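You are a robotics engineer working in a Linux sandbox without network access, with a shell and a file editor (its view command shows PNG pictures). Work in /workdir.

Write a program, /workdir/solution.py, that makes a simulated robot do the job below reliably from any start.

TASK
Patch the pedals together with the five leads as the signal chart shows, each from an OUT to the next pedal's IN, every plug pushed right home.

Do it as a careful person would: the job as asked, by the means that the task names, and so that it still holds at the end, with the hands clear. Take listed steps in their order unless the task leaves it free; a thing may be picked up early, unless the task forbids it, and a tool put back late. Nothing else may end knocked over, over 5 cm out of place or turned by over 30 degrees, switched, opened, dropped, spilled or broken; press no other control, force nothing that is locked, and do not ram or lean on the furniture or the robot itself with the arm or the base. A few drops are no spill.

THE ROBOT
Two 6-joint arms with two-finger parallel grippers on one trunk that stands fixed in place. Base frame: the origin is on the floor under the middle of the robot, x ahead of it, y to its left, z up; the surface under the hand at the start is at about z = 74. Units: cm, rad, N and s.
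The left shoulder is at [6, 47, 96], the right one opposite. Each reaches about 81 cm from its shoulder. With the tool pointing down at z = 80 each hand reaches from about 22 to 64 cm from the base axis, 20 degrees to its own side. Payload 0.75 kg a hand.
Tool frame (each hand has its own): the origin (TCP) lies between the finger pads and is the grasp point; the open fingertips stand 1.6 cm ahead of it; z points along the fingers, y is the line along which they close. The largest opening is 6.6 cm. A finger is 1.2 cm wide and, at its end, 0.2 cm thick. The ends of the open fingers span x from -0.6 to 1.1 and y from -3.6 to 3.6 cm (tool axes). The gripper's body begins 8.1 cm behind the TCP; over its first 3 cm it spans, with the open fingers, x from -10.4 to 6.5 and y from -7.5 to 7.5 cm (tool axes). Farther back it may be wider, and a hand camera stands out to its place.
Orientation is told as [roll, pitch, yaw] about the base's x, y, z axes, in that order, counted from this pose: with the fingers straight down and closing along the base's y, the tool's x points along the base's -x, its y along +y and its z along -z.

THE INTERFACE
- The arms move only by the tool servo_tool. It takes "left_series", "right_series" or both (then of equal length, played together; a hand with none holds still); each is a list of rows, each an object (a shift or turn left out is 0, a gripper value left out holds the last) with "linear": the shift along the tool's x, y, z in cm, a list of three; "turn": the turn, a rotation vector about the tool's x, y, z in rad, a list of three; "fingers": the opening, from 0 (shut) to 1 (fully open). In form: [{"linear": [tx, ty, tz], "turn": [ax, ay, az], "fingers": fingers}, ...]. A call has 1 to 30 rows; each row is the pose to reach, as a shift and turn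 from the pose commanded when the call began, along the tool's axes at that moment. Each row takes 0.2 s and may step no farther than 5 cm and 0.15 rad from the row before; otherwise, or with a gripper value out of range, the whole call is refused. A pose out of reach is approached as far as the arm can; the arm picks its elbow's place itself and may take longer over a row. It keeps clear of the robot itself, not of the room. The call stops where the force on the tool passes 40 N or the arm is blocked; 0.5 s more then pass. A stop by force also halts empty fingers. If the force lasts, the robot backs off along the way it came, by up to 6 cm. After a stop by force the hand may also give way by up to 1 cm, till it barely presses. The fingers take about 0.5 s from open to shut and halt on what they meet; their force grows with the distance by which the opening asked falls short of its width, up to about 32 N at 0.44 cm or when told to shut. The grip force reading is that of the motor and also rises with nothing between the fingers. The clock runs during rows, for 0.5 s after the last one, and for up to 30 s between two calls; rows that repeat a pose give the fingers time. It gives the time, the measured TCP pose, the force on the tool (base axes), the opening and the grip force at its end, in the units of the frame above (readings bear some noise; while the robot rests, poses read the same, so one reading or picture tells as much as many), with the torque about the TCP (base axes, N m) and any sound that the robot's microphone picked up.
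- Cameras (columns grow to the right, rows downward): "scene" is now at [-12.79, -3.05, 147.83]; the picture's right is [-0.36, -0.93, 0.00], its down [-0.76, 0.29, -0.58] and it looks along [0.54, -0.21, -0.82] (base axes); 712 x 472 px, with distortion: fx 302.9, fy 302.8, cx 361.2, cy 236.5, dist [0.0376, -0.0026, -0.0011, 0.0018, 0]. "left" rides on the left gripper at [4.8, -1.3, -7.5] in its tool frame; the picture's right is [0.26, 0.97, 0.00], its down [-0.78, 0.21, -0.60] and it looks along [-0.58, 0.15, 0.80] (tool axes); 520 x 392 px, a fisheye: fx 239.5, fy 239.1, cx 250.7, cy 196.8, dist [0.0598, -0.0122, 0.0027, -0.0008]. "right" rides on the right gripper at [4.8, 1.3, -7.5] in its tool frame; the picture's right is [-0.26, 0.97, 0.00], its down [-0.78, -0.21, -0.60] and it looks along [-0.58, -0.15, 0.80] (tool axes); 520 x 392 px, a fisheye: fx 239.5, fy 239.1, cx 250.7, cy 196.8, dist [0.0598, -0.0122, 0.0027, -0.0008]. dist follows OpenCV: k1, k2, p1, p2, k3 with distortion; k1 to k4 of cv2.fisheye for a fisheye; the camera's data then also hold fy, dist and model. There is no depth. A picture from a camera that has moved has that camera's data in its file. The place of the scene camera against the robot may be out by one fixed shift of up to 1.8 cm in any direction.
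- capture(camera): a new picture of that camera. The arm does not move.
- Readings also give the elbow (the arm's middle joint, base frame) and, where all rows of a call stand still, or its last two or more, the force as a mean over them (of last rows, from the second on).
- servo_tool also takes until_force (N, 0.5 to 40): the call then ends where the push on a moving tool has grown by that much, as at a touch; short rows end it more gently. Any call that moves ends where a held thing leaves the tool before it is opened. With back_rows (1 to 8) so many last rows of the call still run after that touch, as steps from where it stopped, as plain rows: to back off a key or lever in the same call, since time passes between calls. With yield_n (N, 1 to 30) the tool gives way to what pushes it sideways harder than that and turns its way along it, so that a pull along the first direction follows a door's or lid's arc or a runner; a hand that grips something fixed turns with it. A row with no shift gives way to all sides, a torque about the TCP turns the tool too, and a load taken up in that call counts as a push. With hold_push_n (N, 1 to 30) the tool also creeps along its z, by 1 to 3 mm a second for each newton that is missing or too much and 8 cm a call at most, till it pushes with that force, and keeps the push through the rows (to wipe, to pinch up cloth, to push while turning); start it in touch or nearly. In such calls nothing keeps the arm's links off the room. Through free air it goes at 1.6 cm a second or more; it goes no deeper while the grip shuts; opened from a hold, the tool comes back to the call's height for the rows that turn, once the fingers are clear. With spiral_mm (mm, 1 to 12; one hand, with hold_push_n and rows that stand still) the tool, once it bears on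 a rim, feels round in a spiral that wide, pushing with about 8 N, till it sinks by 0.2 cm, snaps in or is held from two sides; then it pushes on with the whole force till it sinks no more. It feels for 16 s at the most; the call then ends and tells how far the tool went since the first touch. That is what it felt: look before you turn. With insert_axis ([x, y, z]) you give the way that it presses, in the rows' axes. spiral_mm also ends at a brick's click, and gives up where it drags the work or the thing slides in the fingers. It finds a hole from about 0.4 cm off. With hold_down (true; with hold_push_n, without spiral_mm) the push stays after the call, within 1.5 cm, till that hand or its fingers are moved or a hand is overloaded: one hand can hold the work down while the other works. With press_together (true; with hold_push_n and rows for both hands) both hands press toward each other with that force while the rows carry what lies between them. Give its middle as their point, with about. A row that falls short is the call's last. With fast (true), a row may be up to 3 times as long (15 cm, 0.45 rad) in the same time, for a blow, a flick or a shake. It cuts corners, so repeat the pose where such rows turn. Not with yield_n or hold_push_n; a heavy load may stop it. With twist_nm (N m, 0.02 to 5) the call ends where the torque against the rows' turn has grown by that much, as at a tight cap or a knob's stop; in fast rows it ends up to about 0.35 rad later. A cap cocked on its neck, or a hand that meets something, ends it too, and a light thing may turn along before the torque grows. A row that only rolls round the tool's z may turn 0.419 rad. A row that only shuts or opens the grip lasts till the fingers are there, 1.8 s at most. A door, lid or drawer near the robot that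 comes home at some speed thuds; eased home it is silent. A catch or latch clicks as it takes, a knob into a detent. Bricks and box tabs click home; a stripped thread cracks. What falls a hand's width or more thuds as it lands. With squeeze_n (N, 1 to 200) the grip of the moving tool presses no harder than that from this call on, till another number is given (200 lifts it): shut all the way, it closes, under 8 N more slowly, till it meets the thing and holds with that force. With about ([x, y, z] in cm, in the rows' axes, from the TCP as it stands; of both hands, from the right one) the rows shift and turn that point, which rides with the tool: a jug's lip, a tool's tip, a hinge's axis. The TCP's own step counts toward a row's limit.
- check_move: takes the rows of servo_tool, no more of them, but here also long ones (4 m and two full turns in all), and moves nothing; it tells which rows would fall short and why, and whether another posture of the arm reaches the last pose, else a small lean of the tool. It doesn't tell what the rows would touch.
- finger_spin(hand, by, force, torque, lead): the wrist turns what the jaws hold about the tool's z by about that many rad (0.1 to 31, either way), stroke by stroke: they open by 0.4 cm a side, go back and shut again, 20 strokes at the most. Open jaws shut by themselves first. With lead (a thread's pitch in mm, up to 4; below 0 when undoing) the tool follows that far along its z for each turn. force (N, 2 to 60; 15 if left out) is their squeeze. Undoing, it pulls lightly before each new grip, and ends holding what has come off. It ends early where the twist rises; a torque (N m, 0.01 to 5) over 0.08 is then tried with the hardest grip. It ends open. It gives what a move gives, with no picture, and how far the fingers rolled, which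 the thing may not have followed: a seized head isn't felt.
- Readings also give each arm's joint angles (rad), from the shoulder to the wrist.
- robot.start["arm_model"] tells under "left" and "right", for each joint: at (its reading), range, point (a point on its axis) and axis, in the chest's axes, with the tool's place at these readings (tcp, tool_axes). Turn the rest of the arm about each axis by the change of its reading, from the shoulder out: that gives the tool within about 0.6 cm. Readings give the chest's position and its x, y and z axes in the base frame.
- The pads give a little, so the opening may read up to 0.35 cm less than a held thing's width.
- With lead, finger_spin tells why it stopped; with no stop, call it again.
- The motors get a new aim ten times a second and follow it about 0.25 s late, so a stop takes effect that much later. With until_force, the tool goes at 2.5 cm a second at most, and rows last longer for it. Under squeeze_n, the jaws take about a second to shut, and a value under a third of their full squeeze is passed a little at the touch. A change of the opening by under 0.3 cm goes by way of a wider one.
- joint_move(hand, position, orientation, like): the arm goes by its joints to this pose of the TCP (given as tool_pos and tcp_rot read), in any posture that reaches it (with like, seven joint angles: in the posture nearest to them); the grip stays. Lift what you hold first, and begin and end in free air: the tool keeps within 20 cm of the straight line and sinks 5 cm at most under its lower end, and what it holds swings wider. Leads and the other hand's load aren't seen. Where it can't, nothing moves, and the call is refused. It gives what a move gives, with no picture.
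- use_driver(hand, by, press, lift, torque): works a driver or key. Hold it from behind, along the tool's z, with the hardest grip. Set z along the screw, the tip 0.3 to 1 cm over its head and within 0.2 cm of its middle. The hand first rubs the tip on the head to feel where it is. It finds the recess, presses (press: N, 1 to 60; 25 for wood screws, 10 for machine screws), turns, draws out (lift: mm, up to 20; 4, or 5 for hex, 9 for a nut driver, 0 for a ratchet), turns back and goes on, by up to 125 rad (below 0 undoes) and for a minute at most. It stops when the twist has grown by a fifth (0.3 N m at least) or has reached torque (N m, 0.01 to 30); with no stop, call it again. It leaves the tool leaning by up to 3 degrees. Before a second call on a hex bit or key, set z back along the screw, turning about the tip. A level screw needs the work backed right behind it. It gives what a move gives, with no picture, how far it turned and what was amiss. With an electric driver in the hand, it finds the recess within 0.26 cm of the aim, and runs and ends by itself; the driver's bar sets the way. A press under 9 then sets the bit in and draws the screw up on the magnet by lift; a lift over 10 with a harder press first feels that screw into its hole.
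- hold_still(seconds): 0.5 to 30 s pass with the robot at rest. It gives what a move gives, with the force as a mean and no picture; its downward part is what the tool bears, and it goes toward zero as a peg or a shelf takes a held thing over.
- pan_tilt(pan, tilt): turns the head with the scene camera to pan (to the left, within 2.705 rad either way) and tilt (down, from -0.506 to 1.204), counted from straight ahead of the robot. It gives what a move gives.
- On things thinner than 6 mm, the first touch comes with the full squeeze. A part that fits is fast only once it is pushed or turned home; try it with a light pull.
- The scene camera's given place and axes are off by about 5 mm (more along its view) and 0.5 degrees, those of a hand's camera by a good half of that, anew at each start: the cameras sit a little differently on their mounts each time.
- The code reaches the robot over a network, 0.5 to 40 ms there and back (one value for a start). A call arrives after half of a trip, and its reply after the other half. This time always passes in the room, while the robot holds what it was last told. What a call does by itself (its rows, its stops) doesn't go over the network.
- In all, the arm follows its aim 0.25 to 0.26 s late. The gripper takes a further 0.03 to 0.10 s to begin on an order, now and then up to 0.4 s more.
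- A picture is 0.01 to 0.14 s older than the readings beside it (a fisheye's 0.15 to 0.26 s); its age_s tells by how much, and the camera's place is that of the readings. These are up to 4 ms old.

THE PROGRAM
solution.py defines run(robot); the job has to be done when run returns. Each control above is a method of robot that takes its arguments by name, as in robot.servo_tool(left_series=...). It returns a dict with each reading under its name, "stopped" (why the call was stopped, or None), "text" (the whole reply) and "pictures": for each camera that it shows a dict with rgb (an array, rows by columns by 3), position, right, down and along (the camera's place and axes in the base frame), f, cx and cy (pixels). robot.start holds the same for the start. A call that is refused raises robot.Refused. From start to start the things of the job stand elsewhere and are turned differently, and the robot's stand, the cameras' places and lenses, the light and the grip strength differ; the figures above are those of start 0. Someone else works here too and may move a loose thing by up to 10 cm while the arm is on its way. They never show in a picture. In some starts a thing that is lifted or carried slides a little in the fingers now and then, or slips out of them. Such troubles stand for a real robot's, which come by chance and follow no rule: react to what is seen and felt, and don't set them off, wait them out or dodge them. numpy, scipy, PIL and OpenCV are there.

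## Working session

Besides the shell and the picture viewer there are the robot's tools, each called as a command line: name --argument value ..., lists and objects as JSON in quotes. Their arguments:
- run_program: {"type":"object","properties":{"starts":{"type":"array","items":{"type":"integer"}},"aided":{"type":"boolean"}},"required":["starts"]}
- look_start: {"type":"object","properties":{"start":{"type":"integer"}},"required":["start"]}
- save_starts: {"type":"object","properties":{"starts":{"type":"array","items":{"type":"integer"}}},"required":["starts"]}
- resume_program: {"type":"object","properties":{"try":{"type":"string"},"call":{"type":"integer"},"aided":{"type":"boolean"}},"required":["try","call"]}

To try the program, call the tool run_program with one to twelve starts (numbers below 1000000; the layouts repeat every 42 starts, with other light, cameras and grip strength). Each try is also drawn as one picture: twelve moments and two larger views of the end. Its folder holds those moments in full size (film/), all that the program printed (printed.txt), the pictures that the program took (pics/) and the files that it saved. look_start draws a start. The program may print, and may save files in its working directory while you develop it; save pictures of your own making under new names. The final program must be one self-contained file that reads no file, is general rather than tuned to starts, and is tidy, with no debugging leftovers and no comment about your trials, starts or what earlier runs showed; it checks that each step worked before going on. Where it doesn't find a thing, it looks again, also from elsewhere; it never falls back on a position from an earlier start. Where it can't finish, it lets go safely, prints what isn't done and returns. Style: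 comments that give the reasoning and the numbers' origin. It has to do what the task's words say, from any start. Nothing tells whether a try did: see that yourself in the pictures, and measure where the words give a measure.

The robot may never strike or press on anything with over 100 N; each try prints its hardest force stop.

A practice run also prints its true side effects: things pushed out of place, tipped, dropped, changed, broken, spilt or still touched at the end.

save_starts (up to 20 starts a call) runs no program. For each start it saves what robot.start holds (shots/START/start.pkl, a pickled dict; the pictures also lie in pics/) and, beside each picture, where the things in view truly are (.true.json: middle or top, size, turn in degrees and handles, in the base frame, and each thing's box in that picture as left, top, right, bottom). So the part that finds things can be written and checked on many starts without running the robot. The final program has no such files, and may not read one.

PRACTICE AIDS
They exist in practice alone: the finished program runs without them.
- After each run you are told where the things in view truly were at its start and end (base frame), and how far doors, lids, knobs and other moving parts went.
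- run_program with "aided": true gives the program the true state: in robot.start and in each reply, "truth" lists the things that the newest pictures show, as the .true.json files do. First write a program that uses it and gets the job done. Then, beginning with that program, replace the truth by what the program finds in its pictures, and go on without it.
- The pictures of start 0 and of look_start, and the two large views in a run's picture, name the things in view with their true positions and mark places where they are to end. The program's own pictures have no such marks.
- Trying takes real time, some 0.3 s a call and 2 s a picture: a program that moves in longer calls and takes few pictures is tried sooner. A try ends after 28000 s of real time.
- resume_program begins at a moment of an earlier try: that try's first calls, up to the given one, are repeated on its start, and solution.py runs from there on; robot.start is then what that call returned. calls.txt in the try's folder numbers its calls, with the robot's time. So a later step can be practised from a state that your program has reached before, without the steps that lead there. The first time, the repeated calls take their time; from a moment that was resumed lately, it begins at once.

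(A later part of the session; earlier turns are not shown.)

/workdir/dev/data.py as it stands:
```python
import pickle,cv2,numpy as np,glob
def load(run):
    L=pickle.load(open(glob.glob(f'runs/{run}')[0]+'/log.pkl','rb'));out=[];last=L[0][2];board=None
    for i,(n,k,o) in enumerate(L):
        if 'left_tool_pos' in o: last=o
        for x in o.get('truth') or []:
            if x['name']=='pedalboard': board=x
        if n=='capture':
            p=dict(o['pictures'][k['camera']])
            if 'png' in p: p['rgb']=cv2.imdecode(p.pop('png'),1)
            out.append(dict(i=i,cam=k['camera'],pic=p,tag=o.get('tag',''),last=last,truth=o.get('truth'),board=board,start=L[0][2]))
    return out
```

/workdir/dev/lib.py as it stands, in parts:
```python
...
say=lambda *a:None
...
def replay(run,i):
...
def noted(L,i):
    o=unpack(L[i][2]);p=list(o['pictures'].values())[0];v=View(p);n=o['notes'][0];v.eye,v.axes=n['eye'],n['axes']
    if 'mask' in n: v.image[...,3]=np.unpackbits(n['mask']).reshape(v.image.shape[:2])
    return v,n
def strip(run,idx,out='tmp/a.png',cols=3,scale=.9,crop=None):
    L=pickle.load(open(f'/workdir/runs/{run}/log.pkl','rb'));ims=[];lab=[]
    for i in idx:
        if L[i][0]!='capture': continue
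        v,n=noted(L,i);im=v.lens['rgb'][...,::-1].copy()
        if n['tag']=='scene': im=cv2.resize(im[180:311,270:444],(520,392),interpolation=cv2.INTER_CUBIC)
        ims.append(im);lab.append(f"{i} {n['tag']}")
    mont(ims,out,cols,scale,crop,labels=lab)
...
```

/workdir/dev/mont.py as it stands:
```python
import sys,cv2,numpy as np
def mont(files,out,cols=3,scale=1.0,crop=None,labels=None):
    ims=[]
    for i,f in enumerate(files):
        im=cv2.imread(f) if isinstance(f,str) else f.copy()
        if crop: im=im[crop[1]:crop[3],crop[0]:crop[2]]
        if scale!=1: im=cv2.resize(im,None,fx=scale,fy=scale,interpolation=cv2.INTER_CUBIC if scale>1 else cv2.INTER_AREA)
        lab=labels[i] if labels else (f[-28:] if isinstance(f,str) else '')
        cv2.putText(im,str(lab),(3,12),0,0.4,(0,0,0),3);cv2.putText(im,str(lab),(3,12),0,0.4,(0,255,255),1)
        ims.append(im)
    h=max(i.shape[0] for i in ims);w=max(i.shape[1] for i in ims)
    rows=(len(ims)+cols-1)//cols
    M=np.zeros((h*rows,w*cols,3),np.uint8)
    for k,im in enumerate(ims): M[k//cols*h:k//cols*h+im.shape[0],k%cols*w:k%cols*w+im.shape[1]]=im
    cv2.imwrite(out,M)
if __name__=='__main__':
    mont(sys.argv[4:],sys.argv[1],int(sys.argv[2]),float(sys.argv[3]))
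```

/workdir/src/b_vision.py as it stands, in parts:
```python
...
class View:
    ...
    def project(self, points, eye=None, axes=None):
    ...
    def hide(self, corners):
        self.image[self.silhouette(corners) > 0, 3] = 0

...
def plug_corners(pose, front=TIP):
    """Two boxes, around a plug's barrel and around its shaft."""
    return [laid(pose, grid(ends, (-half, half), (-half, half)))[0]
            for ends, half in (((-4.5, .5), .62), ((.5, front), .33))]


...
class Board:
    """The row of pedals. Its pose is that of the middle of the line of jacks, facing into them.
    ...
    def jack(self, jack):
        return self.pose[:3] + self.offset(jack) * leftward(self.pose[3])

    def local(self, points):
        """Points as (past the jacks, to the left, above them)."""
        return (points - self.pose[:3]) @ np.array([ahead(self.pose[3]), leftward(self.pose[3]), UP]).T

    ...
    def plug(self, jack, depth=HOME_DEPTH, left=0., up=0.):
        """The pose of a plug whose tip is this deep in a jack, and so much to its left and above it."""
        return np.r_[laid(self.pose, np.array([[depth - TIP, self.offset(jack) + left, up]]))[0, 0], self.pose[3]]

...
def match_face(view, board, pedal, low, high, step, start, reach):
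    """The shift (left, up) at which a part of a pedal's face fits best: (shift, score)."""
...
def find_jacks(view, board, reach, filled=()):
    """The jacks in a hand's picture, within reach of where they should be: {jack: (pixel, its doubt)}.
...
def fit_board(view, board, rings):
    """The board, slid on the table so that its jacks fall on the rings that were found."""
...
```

```bash
cd /workdir && sed -n 243,280p src/b_vision.py; cat dev/faults.py dev/harness.py dev/lib.py dev/t_alias.py dev/ed.py
```

```text
        # The blob is the barrel, whose middle lies 1.8 behind the plug's.
        headings = span(-np.pi, np.pi, .17)[1:]
        barrel = np.array([x[peak], y[peak], TABLE_Z + PLUG_RADIUS])
        from_above = plug_template(barrel + np.linalg.norm(view.eye - barrel) * UP, np.r_[barrel, 0], lead, .35)
        starts = np.vstack([np.c_[barrel + a * ahead(headings) + b * leftward(headings), headings]
                            for a, b in grid(span(.4, 3.2, .7), (-.35, 0, .35))])
        pose, _ = climb(plug_scorer(view, *from_above), starts, (.2, .2, 0, .08), 1)
        # Shaft and cable look alike from afar, so try it the other way round as well.
        reverse = np.r_[pose[:3] - 3.2 * ahead(pose[3]), wrapped(pose[3] + np.pi)]
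        found += [match_plug(view, lead, pose, 0, 0, .3, .2), match_plug(view, lead, reverse, .4, 0, .3, .2)]
    found.sort(key=lambda match: -match[1])
    kept = []
    for pose, score in found:
        barrel = pose[:3] - 1.8 * ahead(pose[3])
        if all(np.linalg.norm(barrel - other[:3] + 1.8 * ahead(other[3])) > 1.3 for other, _ in kept):
            kept.append((pose, score))
    return kept


def crossings(view, leads, spot):
    """Where two leads' cables lie across each other around a spot of the table: [(upper, lower, point)]."""
    step = .1
    x, y = np.meshgrid(spot[0] + span(-12, 12, step), spot[1] + span(-12, 12, step))
    seen = view.sample(np.dstack([x, y, np.full(x.shape, TABLE_Z + .4)]))
    ground = np.median(seen[seen[..., 3] > 0, :3], 0)
    lit = seen[..., 3] * (seen[..., 2] > ground[2] - .05)  # black rubber has a bluish tint
    owner = np.argmax([np.full(x.shape, .5)] + [paint_map(seen, LEADS[lead], ground) * lit for lead in leads], 0)
    paints = [cv2.GaussianBlur(np.float32(owner == k), None, 1.2) for k in (1, 2)]

    def both_ways(paint, angle, length):
        shift = np.rint(length / step * ahead(angle)[1::-1]).astype(int)
        return np.minimum(np.roll(paint, shift, (0, 1)), np.roll(paint, -shift, (0, 1)))

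    # The upper cable runs through the point, and the lower one shows on both sides, at an angle to it.
    angles, scores = span(0, np.pi, .1)[1:], []
    for above, below in (paints, paints[::-1]):
        through = [np.minimum(above, both_ways(above, angle, .8)) for angle in angles]
        broken = np.array([np.maximum(both_ways(below, angle, .8), both_ways(below, angle, 1.3)) for angle in angles])

# fault injection, for practice only
_rng=[];_carry=Job.carry;_plug_in=Job.plug_in;_state={}
def _faulty_plug_in(self,lead,pose,jack,hoist_to=0):
    if not _rng:
        _rng.append(np.random.default_rng(int(abs(self.robot.start['left_tool_pos'][0]*1e4+self.robot.start['right_tool_pos'][1]*1e2+self.robot.start['left_tool_pos'][1]*1e6))))
        p=_rng[0].permutation([4,5,6,7,8,9]).tolist()
        _state['todo']={p[0]:'drop4',p[1]:'drop4',p[2]:'drop',int(_rng[0].integers(0,4)):'cable'}
    r=_rng[0];kind=_state['todo'].pop(len(self.seated),None)
    _state.update(kind=kind,at=int(r.choice([0,1,1,2])),n=0)
    if kind=='drop4': _state.update(kind='drop',at=5 if 0 else 4)
    if kind=='cable':
        self.misses+=[(lead,pose,np.nan)]*3;say('FAULT cable')
        try: return _plug_in(self,lead,pose,jack,hoist_to)
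        finally: self.misses=[m for m in self.misses if m[1] is not pose]
    return _plug_in(self,lead,pose,jack,hoist_to)
def _faulty_carry(self,*move,**options):
    r=_rng[0];arm=self.grip.arm
    if _state['kind']=='drop' and _state['n']==_state['at']:
        _state['kind']=None
        if _state['at']==0 and options.get('via'):
            via=options['via'];arm.go(*via[-1],via=via[:-1],speed=2);options['via']=[]
        say('FAULT drop at',_state['at'],self.grip.pose())
        arm.fingers(2.5);arm.fingers(0)
    _state['n']+=1
    return _carry(self,*move,**options)
Job.plug_in=_faulty_plug_in;Job.carry=_faulty_carry
_step=Job.step
def _faulty_step(self):
    if _rng:
        if 'over' not in _state: _state['over']=[[7,9],[1,7],[3,9],[5,9]][int(abs(self.robot.start['left_tool_pos'][0])*100)%4] if abs(self.board.pose[1]-18)>3 else [9]
        if len(self.seated) in _state['over']:
            _state['over'].remove(len(self.seated));self.setbacks=5;say('FAULT over')
    return _step(self)
Job.step=_faulty_step

import pickle as _pk, time as _tm, traceback as _tb
np.set_printoptions(suppress=True,linewidth=300,precision=2)
_LOG=[];_F=[]
def say(*a):
    if not _F:_F.append(open('say.txt','w'))
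    print(len(_LOG)-1,*a,file=_F[0],flush=True)
def note(**k): _LOG[-1][2].setdefault('notes',[]).append(_pk.loads(_pk.dumps(k)))
def truth(name):
    for n,k,o in _LOG[::-1]:
        P=[x for x in o.get('truth') or [] if x['name']==name]
        if P: return [(*x['centre'],x.get('yaw',0)+90,x.get('tilt') or 0) for x in P]
def true_miss(lead,y):
    if not truth('pedalboard'): return ''
    B=truth('pedalboard')[0];a=np.radians(B[3]);J=np.r_[B[:2],78.6]-6*ahead(a)+y*leftward(a)
    P=min(truth(lead+' plug') or [(0,0,0,0,0)],key=lambda x:np.linalg.norm(x[:3]-J+2*ahead(a)));h=wrapped(2*(np.radians(P[3])-a))/2
    tip=P[:3]+3.5*ahead(a+h)+3.5*UP*np.radians(P[4]-90)*TS;d=tip-J
    return 'd %.2f l %.2f v %.2f yaw %.0f tilt %d'%(d@ahead(a),d@leftward(a),d[2],np.degrees(h),P[4])
TS=-1
def _pack(o):
    o=dict(o)
    if o.get('pictures'): o['pictures']={c:{**{k:v for k,v in p.items() if k!='rgb'},'png':cv2.imencode('.png',p['rgb'])[1]} for c,p in o['pictures'].items()}
    return o
class _Spy:
    def __init__(s,r): s.r=r;s.start=r.start;s.Refused=r.Refused;_LOG.append(('start',{},_pack(r.start)))
    def __getattr__(s,n):
        def f(**k):
            o=getattr(s.r,n)(**k);_LOG.append((n,k,_pack(o)))
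            x=[l for l in o['text'].split('\n') if not l.startswith(('left','right','chest','head','time','stops so'))]
            if x and n!='capture': say('     |',' | '.join(x)[:240])
            return o
        return f
_run=run
def run(robot):
    try:_run(_Spy(robot))
    except Exception: say(_tb.format_exc());raise
    finally:_pk.dump(_LOG,open('log.pkl','wb'))
import glob,sys,pickle,json,time
sys.path.insert(0,'/workdir/dev')
for f in sorted(glob.glob('/workdir/src/*.py')): exec(compile(open(f).read(),f,'exec'))
from mont import mont
from data import load
np.set_printoptions(linewidth=220,suppress=True,precision=2)
def true_board(T):
    pb=next((x for x in T if x['name']=='pedalboard'),None)
    if pb is None: return None
    a=np.radians(pb['yaw']+90);c=np.array(pb['centre'])-6*ahead(a);return np.r_[c[:2],78.6,a]
def true_plugs(T,lead): return [np.r_[x['centre'],np.radians(x['yaw']+90)] for x in T if x['name']==lead+' plug']
def shot(s,c):
    st=pickle.load(open(f'/workdir/shots/{s}/start.pkl','rb'))
    return st['pictures'][c],json.load(open(glob.glob(f'/workdir/shots/{s}/pics/*{c}.true.json')[0]))['things'],st
say=lambda *a:None
class FakeJob:pass
def unpack(o):
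    for p in (o.get('pictures') or {}).values():
        if 'png' in p: p['rgb']=cv2.imdecode(p.pop('png'),1)
    return o
def to_frame(tb,b,q):
    "true pose -> frame in which the board stands at b"
    l=Board(tb,None).local(q[:3]);return np.r_[laid(b,l[None])[0,0],q[3]-tb[3]+b[3]]
def replay(run,i):
    "a Job with calibrated arms as at call i"
    L=pickle.load(open(f'/workdir/runs/{run}/log.pkl','rb'))
    class R: start=unpack(L[0][2])
    J=Job(R)
    import re
    for l in open(f'/workdir/runs/{run}/say.txt'):
        if ' calibrated ' in l and int(l.split()[0])<=i:
            a=J.arms[0 if 'left' in l else 1];v=[np.array(x.split(),float) for x in re.findall(r'\[(.*?)\]',l)]
            a.joint_error,a.base_error,a.camera_shift=np.radians(v[0]),v[1],v[2]
    J.reply=next(o for n,k,o in L[i::-1] if 'left_tool_pos' in o)
    return J,L
def noted(L,i):
    o=unpack(L[i][2]);p=list(o['pictures'].values())[0];v=View(p);n=o['notes'][0];v.eye,v.axes=n['eye'],n['axes']
    if 'mask' in n: v.image[...,3]=np.unpackbits(n['mask']).reshape(v.image.shape[:2])
    return v,n
def strip(run,idx,out='tmp/a.png',cols=3,scale=.9,crop=None):
    L=pickle.load(open(f'/workdir/runs/{run}/log.pkl','rb'));ims=[];lab=[]
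    for i in idx:
        if L[i][0]!='capture': continue
        v,n=noted(L,i);im=v.lens['rgb'][...,::-1].copy()
        if n['tag']=='scene': im=cv2.resize(im[180:311,270:444],(520,392),interpolation=cv2.INTER_CUBIC)
        ims.append(im);lab.append(f"{i} {n['tag']}")
    mont(ims,out,cols,scale,crop,labels=lab)
def multi(sel,out='tmp/a.png',cols=4,scale=.75,only=None):
    ims=[];lab=[]
    for run,idx in sel:
        L=pickle.load(open(f'/workdir/runs/{run}/log.pkl','rb'))
        for i in idx:
            if i>=len(L) or L[i][0]!='capture' or 'notes' not in L[i][2]: continue
            if only and not L[i][2]['notes'][0]['tag'].startswith(only): continue
            v,n=noted(L,i);im=v.lens['rgb'][...,::-1].copy()
            if n['tag']=='scene': im=cv2.resize(im[170:334,240:458],(520,392),interpolation=cv2.INTER_CUBIC)
            ims.append(im);lab.append(f"{run[9:]}:{i} {n['tag']}")
    mont(ims,out,cols,scale,None,labels=lab)
exec(open('/workdir/dev/lib.py').read())
import re,collections
rng=np.random.default_rng(0)
PED=['TUNER','FUZZ','CHORUS','DRIVE','REVERB','ECHO']
out=collections.Counter()
for run in sorted(glob.glob('runs/025_*'))[:int(sys.argv[1])]:
    J,L=replay(run[5:],60)
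    res=[(int(l.split()[0]),l.split()[2],int(l.split()[3])) for l in open(run+'/say.txt') if 'RESULT' in l]
    for i,(n,k,o) in enumerate(L):
        if n!='capture' or 'notes' not in o or not o['notes'][0]['tag'].startswith('high'): continue
        v,nt=noted(L,i)
        for c in plug_corners(nt['grip']): v.hide(c)
        J.seated={j:l for c,l,j in res if c<i};jack=next(j for c,l,j in res if c>i)
        J.board=Board(nt['board'],PED);J.sight_board(v,2.5);true=J.board
        for kind,(dx,dy) in (('pitch',(0,9.2)),('pitch',(0,-9.2)),('io',(0,3.6)),('io',(0,-3.6)),('any',rng.uniform(-7,7,2)),('any',rng.uniform(-7,7,2))):
            J.board=Board(true.pose+np.r_[dx*ahead(true.pose[3])+dy*leftward(true.pose[3]),0],PED)
            found=J.sight_board(v,2.5)
            err=np.linalg.norm(J.board.jack(jack)-true.jack(jack))
            r='none' if not found else 'ok' if err<.5 else 'WRONG'
            out[kind,r]+=1
            if r=='WRONG' and kind!='pitch': print(run[5:],i,jack,kind,round(dx,1),round(dy,1),list(found),round(err,1))
print(sorted(out.items()))
def edit(p,*pairs):
    s=open(p).read()
    for a,b in pairs:
        assert s.count(a)==1,(p,a,s.count(a))
        s=s.replace(a,b)
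    open(p,'w').write(s)
```

```bash
cd /workdir && grep -n "rings" runs/028_start306/say.txt | awk '{print}' | sed -n 1,200p | cut -c1-130 | tail -50; grep -h "rings" runs/02[5-8]_*/say.txt | python3 -c "
import sys,re,numpy as np
A=[]
for l in sys.stdin:
    m=re.findall(r'\[(.*?)\]',l)
    v=np.array(m[2].split(),float);A.append(v)
A=np.array(A);print(len(A));
for k in (0,1,3): print(np.percentile(np.abs(A[:,k]),[50,90,99,99.5,99.9,100]))
"
```

```text
483:409   rings [3, 6] [2, 7] moved [ 0.06  0.07  0.   -0.01]
506:431   rings [4] [2, 3, 5] moved [-0.18 -0.1   0.    0.  ]
518:435   rings [4] [2, 3, 5] moved [-0.15 -0.06  0.   -0.  ]
544:458   rings [9] [7, 8] moved [-0.08 -0.04  0.    0.  ]
547:460   rings [6] [7] moved [ 0.21  0.04  0.   -0.  ]
573:485   rings [4] [5, 6, 7] moved [-0.14 -0.01  0.    0.  ]
621:528   rings [0, 1] [2, 3] moved [-0.17 -0.14  0.   -0.  ]
624:530   rings [0, 1] [] moved [-0.24 -0.04  0.   -0.01]
652:558   rings [9] [5, 8] moved [-0.03  0.08  0.   -0.  ]
655:560   rings [4] [5] moved [ 0.11 -0.01  0.   -0.  ]
678:582   rings [] [2, 3, 4, 5] moved [-0.21 -0.15  0.    0.  ]
688:586   rings [] [2, 3, 4, 5] moved [-0.14 -0.08  0.    0.  ]
712:609   rings [0] [4, 5, 6, 7] moved [ 0.74 -0.22  0.   -0.25]
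738:634   rings [0] [4, 5, 6, 7] moved [ 0.79 -0.25  0.   -0.24]
739:634   rings [] [4, 5, 6, 7] moved [-0.77  0.08  0.    0.02]
740:634   rings [0] [4, 5] moved [-0.64  0.59  0.   -0.08]
764:657   rings [0] [4, 5, 6, 7] moved [ 0.79 -0.36  0.   -0.26]
765:657   rings [] [6, 7] moved [-0.31 -0.08  0.    0.  ]
789:680   rings [0] [4, 5, 6, 7] moved [ 0.75 -0.18  0.   -0.24]
804:691   rings [] [2, 3, 4, 5] moved [-0.18 -0.03  0.   -0.  ]
827:714   rings [0] [4, 5, 6, 7] moved [ 0.69 -0.15  0.   -0.24]
828:714   rings [0] [] moved [ 0.67  0.37  0.   -0.  ]
829:714   rings [0] [] moved [ 0.06  0.01  0.   -0.  ]
852:736   rings [0] [4, 5, 6, 7] moved [ 0.76 -0.16  0.   -0.25]
853:736   rings [] [6, 7] moved [-0.38 -0.01  0.    0.  ]
877:759   rings [0] [4, 5, 6, 7] moved [ 0.83 -0.28  0.   -0.25]
880:761   rings [] [4, 5] moved [-1.57  0.37  0.    0.  ]
904:784   rings [0] [4, 5, 6, 7] moved [ 0.86 -0.24  0.   -0.25]
905:784   rings [] [4, 5] moved [-1.42  0.24  0.    0.  ]
906:784   rings [0] [] moved [ 1.43  0.    0.   -0.  ]
919:793   rings [] [2, 3, 4, 5] moved [-0.16 -0.12  0.   -0.  ]
942:816   rings [0] [4, 5, 6, 7] moved [ 0.72 -0.17  0.   -0.25]
968:841   rings [0] [4, 5, 6, 7] moved [ 0.87 -0.26  0.   -0.24]
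969:841   rings [0] [6, 7] moved [-0.3   0.41  0.   -0.03]
995:866   rings [0] [4, 5, 6, 7] moved [ 0.83 -0.18  0.   -0.26]
1021:891   rings [0] [4, 5, 6, 7] moved [ 0.8  -0.18  0.   -0.24]
1036:902   rings [] [2, 3, 4, 5] moved [-0.12 -0.08  0.   -0.  ]
1059:925   rings [0] [4, 5, 6, 7] moved [ 0.78 -0.14  0.   -0.24]
1064:929   rings [] [2, 3] moved [-3.3   1.09  0.    0.  ]
1086:950   rings [0] [4, 5, 6, 7] moved [ 0.81 -0.2   0.   -0.26]
1087:950   rings [] [6, 7] moved [-0.3  -0.22  0.    0.  ]
1111:973   rings [0] [4, 5] moved [-0.94  0.35  0.   -0.33]
1137:998   rings [0] [4, 5, 6, 7] moved [ 0.74 -0.27  0.   -0.24]
1142:1002   rings [] [2, 3] moved [-3.5   1.15  0.    0.  ]
1153:1009   rings [] [2, 3, 4, 5] moved [-0.11 -0.06  0.   -0.  ]
1176:1032   rings [0] [4, 5, 6, 7] moved [ 0.8  -0.14  0.   -0.25]
1202:1057   rings [0] [4, 5] moved [-0.99  0.5   0.   -0.32]
1203:1057   rings [0] [] moved [ 0.33  0.27  0.   -0.  ]
1227:1080   rings [0] [4, 5, 6, 7] moved [ 0.76 -0.29  0.   -0.24]
1232:1084   rings [] [2, 3] moved [-3.32  1.21  0.    0.  ]
1692
[0.08    0.24    0.8     1.0118  3.30618 3.5    ]
[0.04    0.14    0.35    0.4527  1.23781 1.34   ]
[0.      0.01    0.24    0.25    0.27854 0.33   ]
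```

```bash
cd /workdir && grep -n -A14 "START OVER" runs/028_start305/say.txt | cut -c1-250 | head -80; grep -h -i "pop" runs/*/say.txt | sed 's/^[0-9]* *//' | cut -c1-200 | sort | uniq -c | sort -rn | head
```

```text
495:391 START OVER 4
496-392 left to [41.1 26.3 86.8] err [-0.12  0.19 -0.13] rot [0.2 0.2 0.3] dq [-2. -0.  5. -1.  1.  4.] way [ 1  1 -1 -1 -1  1] c [  2. -13.  -7.  -2.   2.   1.] w [ 1. 16.  9.  2.  4.  5.] F [-9.  8.  1.] 
497-393   rings [7] [2, 3, 4, 5, 6] moved [0.16 0.1  0.   0.01]
498-393   seat 4 [0.13 0.06 0.   0.  ] 0.7 TRUE d 2.96 l -0.03 v 0.00 yaw 0 tilt 90
499-394 left to [42.3 26.4 79.8] err [-0.17 -0.04 -0.11] rot [ 0.   0.3 -0.2] dq [ 2.  1.  1.  7.  2. -7.] way [-1  1  1 -1 -1  1] c [  1. -15.  -9.  -4.   1.   3.] w [ 2. 15.  8.  3.  4.  5.] F [-1. -0.  6.] 
500-396   held 1.15 [0.2  0.09 0.01 0.  ] 0.61 [(44.4, 34.4, 74.7, 15.0, 90), (45.2, 24.5, 78.6, -3.0, 90)]
501-397 left to [40.3 26.4 79.7] err [0.59 0.09 0.14] rot [ 0.  -0.8  0.2] dq [ -7.   4. -10. -20.  -3.  13.] way [ 1 -1  1 -1 -1  1] c [  1. -15.  -9.  -4.   1.   3.] w [ 2. 15.  8.  3.  4.  5.] F [15. -5. -7.] 
502-398 TROUBLE the red plug does not come out of CHORUS IN
503-399 left to [ 33.  44. 100.] err [ 0.07 -0.05 -0.13] rot [ 0.3  0.  -0.1] dq [ 4.  4.  0. -4. -4.  4.] way [-1 -1 -1  1  1 -1] c [ -1. -16.  -8.  -3.   2.   2.] w [ 2. 16.  8.  3.  4.  6.] F [ 2. -1. -8.] 
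504-400 board 0.94 [ 0.02 -0.01  0.   -0.  ] [(51.4, 17.8, 78.5, -3.0, 0)]
505-400   seen white [29.77  5.7  74.65 -0.32] 1.0
506-400   seen white [28.54  1.17 74.65 -0.34] 0.99
507-400   seen green [ 30.65 -14.44  74.65  -0.56] 0.96
508-400   seen green [ 33.46 -10.03  74.65  -0.54] 0.95
509-400   seen red [36.68 26.43 74.65 -2.27] 0.58
--
815:657 START OVER 8
816-658 left to [41.4  7.5 86.8] err [ 0.09  0.11 -0.13] rot [ 0.4 -0.   0.1] dq [-1.  4. -3. -4.  5.  1.] way [ 1  1 -1 -1  1  1] c [ -1. -21.  -7.   4.   0.  -3.] w [ 1. 16.  7.  2.  2.  2.] F [-13.  16.  -0.] 
817-659   rings [9, 11] [6, 7, 8, 10] moved [0.57 0.11 0.   0.  ]
818-659   rings [9, 11] [6, 7, 8, 10] moved [ 0.03 -0.02  0.   -0.  ]
819-659   seat 8 [-0.12  0.08  0.01  0.  ] 0.79 TRUE d 2.81 l -0.02 v -0.06 yaw 0 tilt 91
820-660 left to [42.9  7.6 79.8] err [-0.09 -0.22  0.12] rot [-0.2 -0.1 -0.4] dq [ 3. -2. -1.  2. -2. -5.] way [-1  1  1 -1 -1  1] c [ -1. -20.  -7.   3.   2.  -2.] w [ 2. 16.  6.  2.  2.  2.] F [ 3. -4.  5.] 
821-662   held 1.16 [0.12 0.07 0.03 0.  ] 0.73 [(45.3, 5.7, 78.5, 0.0, 92), (29.6, -12.3, 74.7, -81.0, 90)]
822-663 left to [41.4  7.5 79.8] err [1.06 0.2  0.19] rot [-0.3 -0.9 -0.2] dq [-16.   4. -12.  -9. -10. -13.] way [ 1 -1  1 -1 -1  1] c [ -1. -20.  -7.   3.   2.  -2.] w [ 2. 16.  6.  2.  2.  2.] F [ 24. -21. -10.] 
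823-664 TROUBLE the green plug does not come out of REVERB IN
824-665 left to [ 33.  44. 100.] err [-0.   -0.15  0.01] rot [-0.3 -0.1 -0.1] dq [ 2. -1.  1.  4. -2. -1.] way [-1 -1  1  1  1 -1] c [ -1. -17. -10.  -3.   2.   2.] w [ 2. 15.  6.  2.  2.  2.] F [ 9. -2. -1.] 
825-666 board 0.93 [ 0.85 -0.3   0.    0.03] [(52.2, 17.6, 78.5, -1.0, 0)]
826-666   seen green [ 29.24 -10.38  74.65  -1.34] 0.81
827-666 choose [(0.3, 'right', array([18.,  0.,  0.]))]
828-667 right to [28.9 -9.  83.3] err [-0.28  0.29  0.41] rot [ 0.3 -0.5  0.1] dq [10. -9. -1. -3.  2. 10.] way [ 1  1  1 -1 -1  1] c [ 1. -9. -7. -5. -4.  4.] w [ 1. 19.  6.  2.  5.  2.] F [-1.  0.  5.] 
829-668   hover [ 28.69 -10.76  74.65  -1.39] 0.73
      1 | heard: pop
```

```bash
cd /workdir && cat > dev/t_306.py <<'EOF'
exec(open('/workdir/dev/lib.py').read())
PED=['TUNER','FUZZ','CHORUS','DRIVE','REVERB','ECHO']
run='028_start306'
J,L=replay(run,609)
ims=[]
for i in (609,634,973):
    v,nt=noted(L,i)
    for c in plug_corners(nt['grip']): v.hide(c)
    b=Board(nt['board'],PED);filled={2,3,4,5,6,7,10}
    print(i,nt['tag'],b.pose,b.local(v.eye))
    for j in filled: v.hide(plug_corners(b.plug(j))[0])
    r=find_jacks(v,b,2.5,filled)
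    im=v.lens['rgb'][...,::-1].copy();im[v.image[...,3]==0]//=2
    im=cv2.resize(im,None,fx=1.5,fy=1.5)
    for j in range(12):
        p=v.project(b.jack(j))*1.5;cv2.circle(im,tuple(int(x) for x in p),3,(0,255,0),1)
    for j,(p,d) in r.items():
        print(j,p,v.project(b.jack(j)));cv2.circle(im,tuple(int(x*1.5) for x in p),6,(0,0,255),1)
    print(match_face(v,b,0,(-3.9,-1.6),(3.9,2.8),.25,np.zeros(2),2.5))
    print(match_face(v,b,0,(-3.9,-1.6),(3.9,2.8),.25,np.zeros(2),.5))
    ims.append(im)
mont(ims,'tmp/a.png',2,1)
EOF
python3 dev/t_306.py; grep RESULT runs/028_start306/say.txt; sed -n 706,716p runs/028_start306/say.txt | cut -c1-200
```

```text
609 high yellow [44.58 -2.59 78.6   0.01] [-15.27  18.85  11.44]
0 [254.52 235.23] [287.16 199.19]
4 [ 74.83 156.01] [ 75.53 156.45]
5 [ 43.86 149.99] [ 44.42 150.38]
6 [  3.86 141.79] [  5.28 142.85]
7 [-15.97 138.07] [-14.85 139.02]
(array([-2.47,  3.69]), 0.6773722171783447)
(array([0.  , 0.12]), 0.1438363641500473)
634 high yellow [44.6  -2.59 78.6   0.01] [-15.83  18.64  11.23]
0 [253.95 243.19] [285.58 208.04]
4 [ 76.3  163.56] [ 77.   164.02]
5 [ 45.36 156.88] [ 45.93 157.29]
6 [  5.25 148.14] [  6.66 148.71]
7 [-14.76 143.75] [-13.6  144.26]
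(array([-2.47,  3.72]), 0.6897875666618347)
(array([0.03, 0.  ]), 0.34380319714546204)
973 high yellow [44.61 -2.57 78.6   0.01] [-15.32  18.73  11.2 ]
0 [251.48 241.59] [284.29 205.91]
4 [ 70.63 160.98] [ 71.45 161.76]
5 [ 39.52 154.46] [ 40.15 155.18]
(array([-2.5 ,  3.66]), 0.7064168453216553)
(array([0., 0.]), 0.24822750687599182)
75 RESULT white 10
136 RESULT white 7
181 RESULT green 8
226 RESULT green 11
306 RESULT blue 5
380 RESULT blue 2
431 RESULT red 3
485 RESULT red 6
582 RESULT yellow 4
603 left to [31.9 21.  76. ] err [ 0.07 -0.04  0.09] rot [ 0.1 -0.  -0.4] dq [ 0. -1. -2. -2.  3. -5.] way [-1  1  1 -1 -1  1] c [ -3. -22.  -3. -13. -13.  -2.] w [ 5. 21.  5.  3.  2.  6.] F [-0. -1. 
604 left to [31.9 21.  75.7] err [ 0.09 -0.04  0.34] rot [ 0.1 -0.1 -0.4] dq [ -0.  -8.  -2.   1.   9. -10.] way [ 0  1  1  0 -1  1] c [ -3. -22.  -3. -13. -13.  -2.] w [ 5. 21.  5.  3.  2.  6.] F [-2
605   touch 0.23 usual 0.07
607   held 1.15 [0.03 0.04 0.01 0.  ] 0.67 [(31.9, 21.5, 74.7, 144.0, 85), (43.0, 3.7, 78.6, 0.0, 90)]
608 left to [35.5 17.5 84.5] err [ 0.25 -0.03  0.04] rot [ 0.2 -0.4 -0.4] dq [ -2.   3.  -5. -10.   0.  -2.] way [-1 -1  1  1 -1 -1] c [ -1. -23.  -1. -10. -13.   0.] w [ 3. 21.  5.  6.  2.  5.] F [  
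609   in hand -0.03 nod -0.02 score 0.66 
609   rings [0] [4, 5, 6, 7] moved [ 0.74 -0.22  0.   -0.25]
610 left to [40.  16.7 83.5] err [-0.15  0.2  -0.17] rot [0.2 0.4 0.2] dq [-2.  0.  5.  4.  1. -1.] way [-1  1 -1  1 -1 -1] c [ -0. -23.  -3. -12. -13.   1.] w [ 3. 21.  7.  5.  2.  4.] F [-8.  8.  3.
611   in hand -0.03 nod -0.03 score 0.60 
612 left to [36.3 14.1 84.5] err [ 0.14 -0.08  0.01] rot [ 0.2 -0.1 -0.1] dq [-0.  4. -7. -4.  4. -0.] way [ 1 -1 -1 -1  1  1] c [ -1. -25.  -3. -10. -16.   1.] w [ 3. 22.  7.  3.  2.  4.] F [ 0.  1. 
613   in hand -0.05 nod -0.04 score 0.55 
```

View /workdir/tmp/a.png

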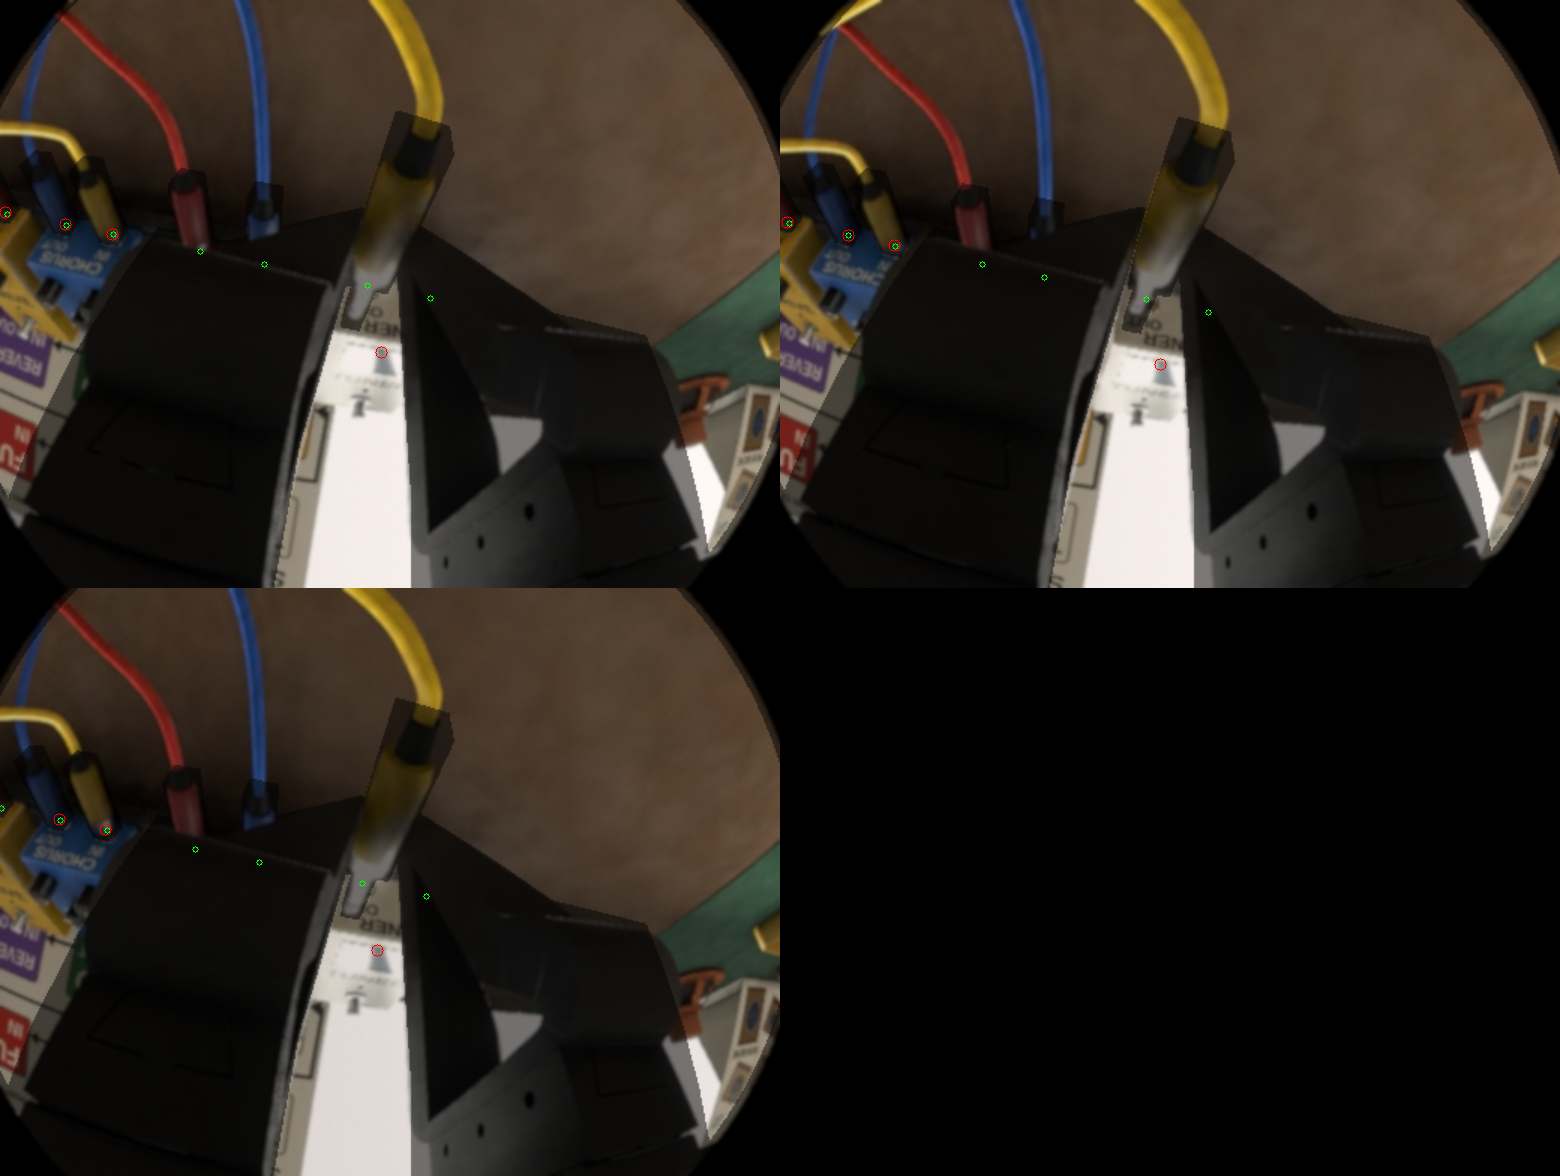

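```bash
cd /workdir && cat > dev/t_res.py <<'EOF'
exec(open('/workdir/dev/lib.py').read())
PED=['TUNER','FUZZ','CHORUS','DRIVE','REVERB','ECHO']
R=[]
for run in sorted(glob.glob('runs/025_*'))[int(sys.argv[1])::2]:
    L=pickle.load(open(run+'/log.pkl','rb'))
    res=[(int(l.split()[0]),l.split()[2],int(l.split()[3])) for l in open(run+'/say.txt') if 'RESULT' in l]
    for i,(n,k,o) in enumerate(L):
        if n!='capture' or 'notes' not in o: continue
        tag=o['notes'][0]['tag'].split()[0]
        if tag not in ('high','stage','seat'): continue
        v,nt=noted(L,i)
        if tag!='seat':
            for c in plug_corners(nt['grip']): v.hide(c)
        filled={j for c,l,j in res if c<=i}
        b=Board(nt['board'],PED)
        for j in filled: v.hide(plug_corners(b.plug(j))[0])
        r=find_jacks(v,b,{'high':2.5,'stage':.8,'seat':1.5}[tag],filled)
        if not r: continue
        f=fit_board(v,b,r)
        f=f[0] if isinstance(f,tuple) else f
        miss={j:np.linalg.norm(v.project(f.jack(j))-p) for j,(p,d) in r.items()}
        R.append((run[5:],i,tag,f.pose-b.pose,max([m for j,m in miss.items() if j not in filled],default=0),max([m for j,m in miss.items() if j in filled],default=0)))
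pickle.dump(R,open(f'tmp/res{sys.argv[1]}.pkl','wb'))
EOF
(python3 dev/t_res.py 0 & python3 dev/t_res.py 1; wait); python3 - <<'EOF'
import pickle,numpy as np
np.set_printoptions(precision=3,suppress=True)
R=pickle.load(open('/workdir/tmp/res0.pkl','rb'))+pickle.load(open('/workdir/tmp/res1.pkl','rb'))
for t in ('high','stage','seat'):
    S=[r for r in R if r[2]==t];print(t,len(S))
    for name,f in (('turn',lambda r:abs(r[3][3])),('shift',lambda r:np.hypot(*r[3][:2])),('ring',lambda r:r[4]),('face',lambda r:r[5])):
        print('  ',name,np.percentile([f(r) for r in S],[50,90,99,100]))
EOF
```

```text
high 122
   turn [0.001 0.006 0.01  0.013]
   shift [0.104 0.239 1.536 1.912]
   ring [0.115 0.768 1.706 9.396]
   face [0.311 1.615 5.039 7.46 ]
stage 125
   turn [0.003 0.011 0.016 0.049]
   shift [0.121 0.259 0.363 0.453]
   ring [ 0.247  1.117  2.802 10.05 ]
   face [0.729 1.997 2.714 3.156]
seat 241
   turn [0.002 0.006 0.016 0.043]
   shift [0.095 0.209 0.375 0.501]
   ring [0.086 0.544 1.156 2.629]
   face [1.098 1.822 2.57  3.527]
```

```bash
cd /workdir && python3 - <<'EOF'
import pickle,numpy as np
np.set_printoptions(precision=3,suppress=True)
R=pickle.load(open('/workdir/tmp/res0.pkl','rb'))+pickle.load(open('/workdir/tmp/res1.pkl','rb'))
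for r in R:
    if abs(r[3][3])>.02 or np.hypot(*r[3][:2])>.6 or r[4]>2.5 or r[5]>4: print(r)
EOF
grep -h "rings" runs/02[4-8]_*/say.txt -H | grep -v 028_start306 | python3 -c "
import sys,re,numpy as np
for l in sys.stdin:
    m=re.findall(r'\[(.*?)\]',l)
    v=np.array(m[2].split(),float)
    if abs(v[3])>.025 or np.hypot(*v[:2])>.8: print(l.strip())
"
```

```text
('025_start265', 60, 'stage', array([-0.417, -0.176,  0.   , -0.049]), np.float64(10.049933555034043), 0)
('025_start265', 83, 'seat', array([ 0.403, -0.052,  0.   ,  0.043]), np.float64(2.628717591737714), np.float64(2.331162358567535))
('025_start280', 294, 'high', array([-0.054, -0.029,  0.   , -0.005]), np.float64(0.2680053104854929), np.float64(4.166020617499692))
('025_start286', 260, 'high', array([-1.368,  1.336,  0.   ,  0.006]), 0, np.float64(7.4596455655441325))
('025_start286', 262, 'high', array([ 1.319, -1.303,  0.   , -0.002]), np.float64(0.02402192052715839), 0)
('025_start290', 134, 'high', array([-0.174,  0.077,  0.   ,  0.013]), np.float64(9.395509805685004), 0)
('025_start279', 344, 'high', array([-0.31,  0.14,  0.  , -0.01]), 0, np.float64(5.270684554299308))
('025_start287', 151, 'stage', array([-0.032,  0.022,  0.   ,  0.   ]), np.float64(2.9011479542139202), np.float64(2.114839690123916))
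runs/024_start162/say.txt:436   rings [] [4, 5] moved [ 1.31  0.09  0.   -0.  ]
runs/025_start265/say.txt:60   rings [3, 6] [] moved [-0.42 -0.18  0.   -0.05]
runs/025_start265/say.txt:83   rings [2, 4, 5] [3] moved [ 0.4  -0.05  0.    0.04]
runs/025_start286/say.txt:260   rings [] [4, 5, 6] moved [-1.37  1.34  0.    0.01]
runs/025_start286/say.txt:262   rings [1] [] moved [ 1.32 -1.3   0.   -0.  ]
runs/026_start305/say.txt:340   rings [11] [] moved [ 0.79 -0.13  0.    0.  ]
runs/028_start297/say.txt:283   rings [3, 6, 7] [2] moved [ 0.36 -0.11  0.   -0.03]
runs/028_start297/say.txt:488   rings [7] [6, 10, 11] moved [ 0.15 -0.1   0.   -0.03]
runs/028_start305/say.txt:617   rings [11] [10] moved [ 1.03 -0.22  0.    0.  ]
runs/028_start305/say.txt:645   rings [9, 11] [6, 7, 8] moved [-0.42 -0.38  0.    0.06]
```

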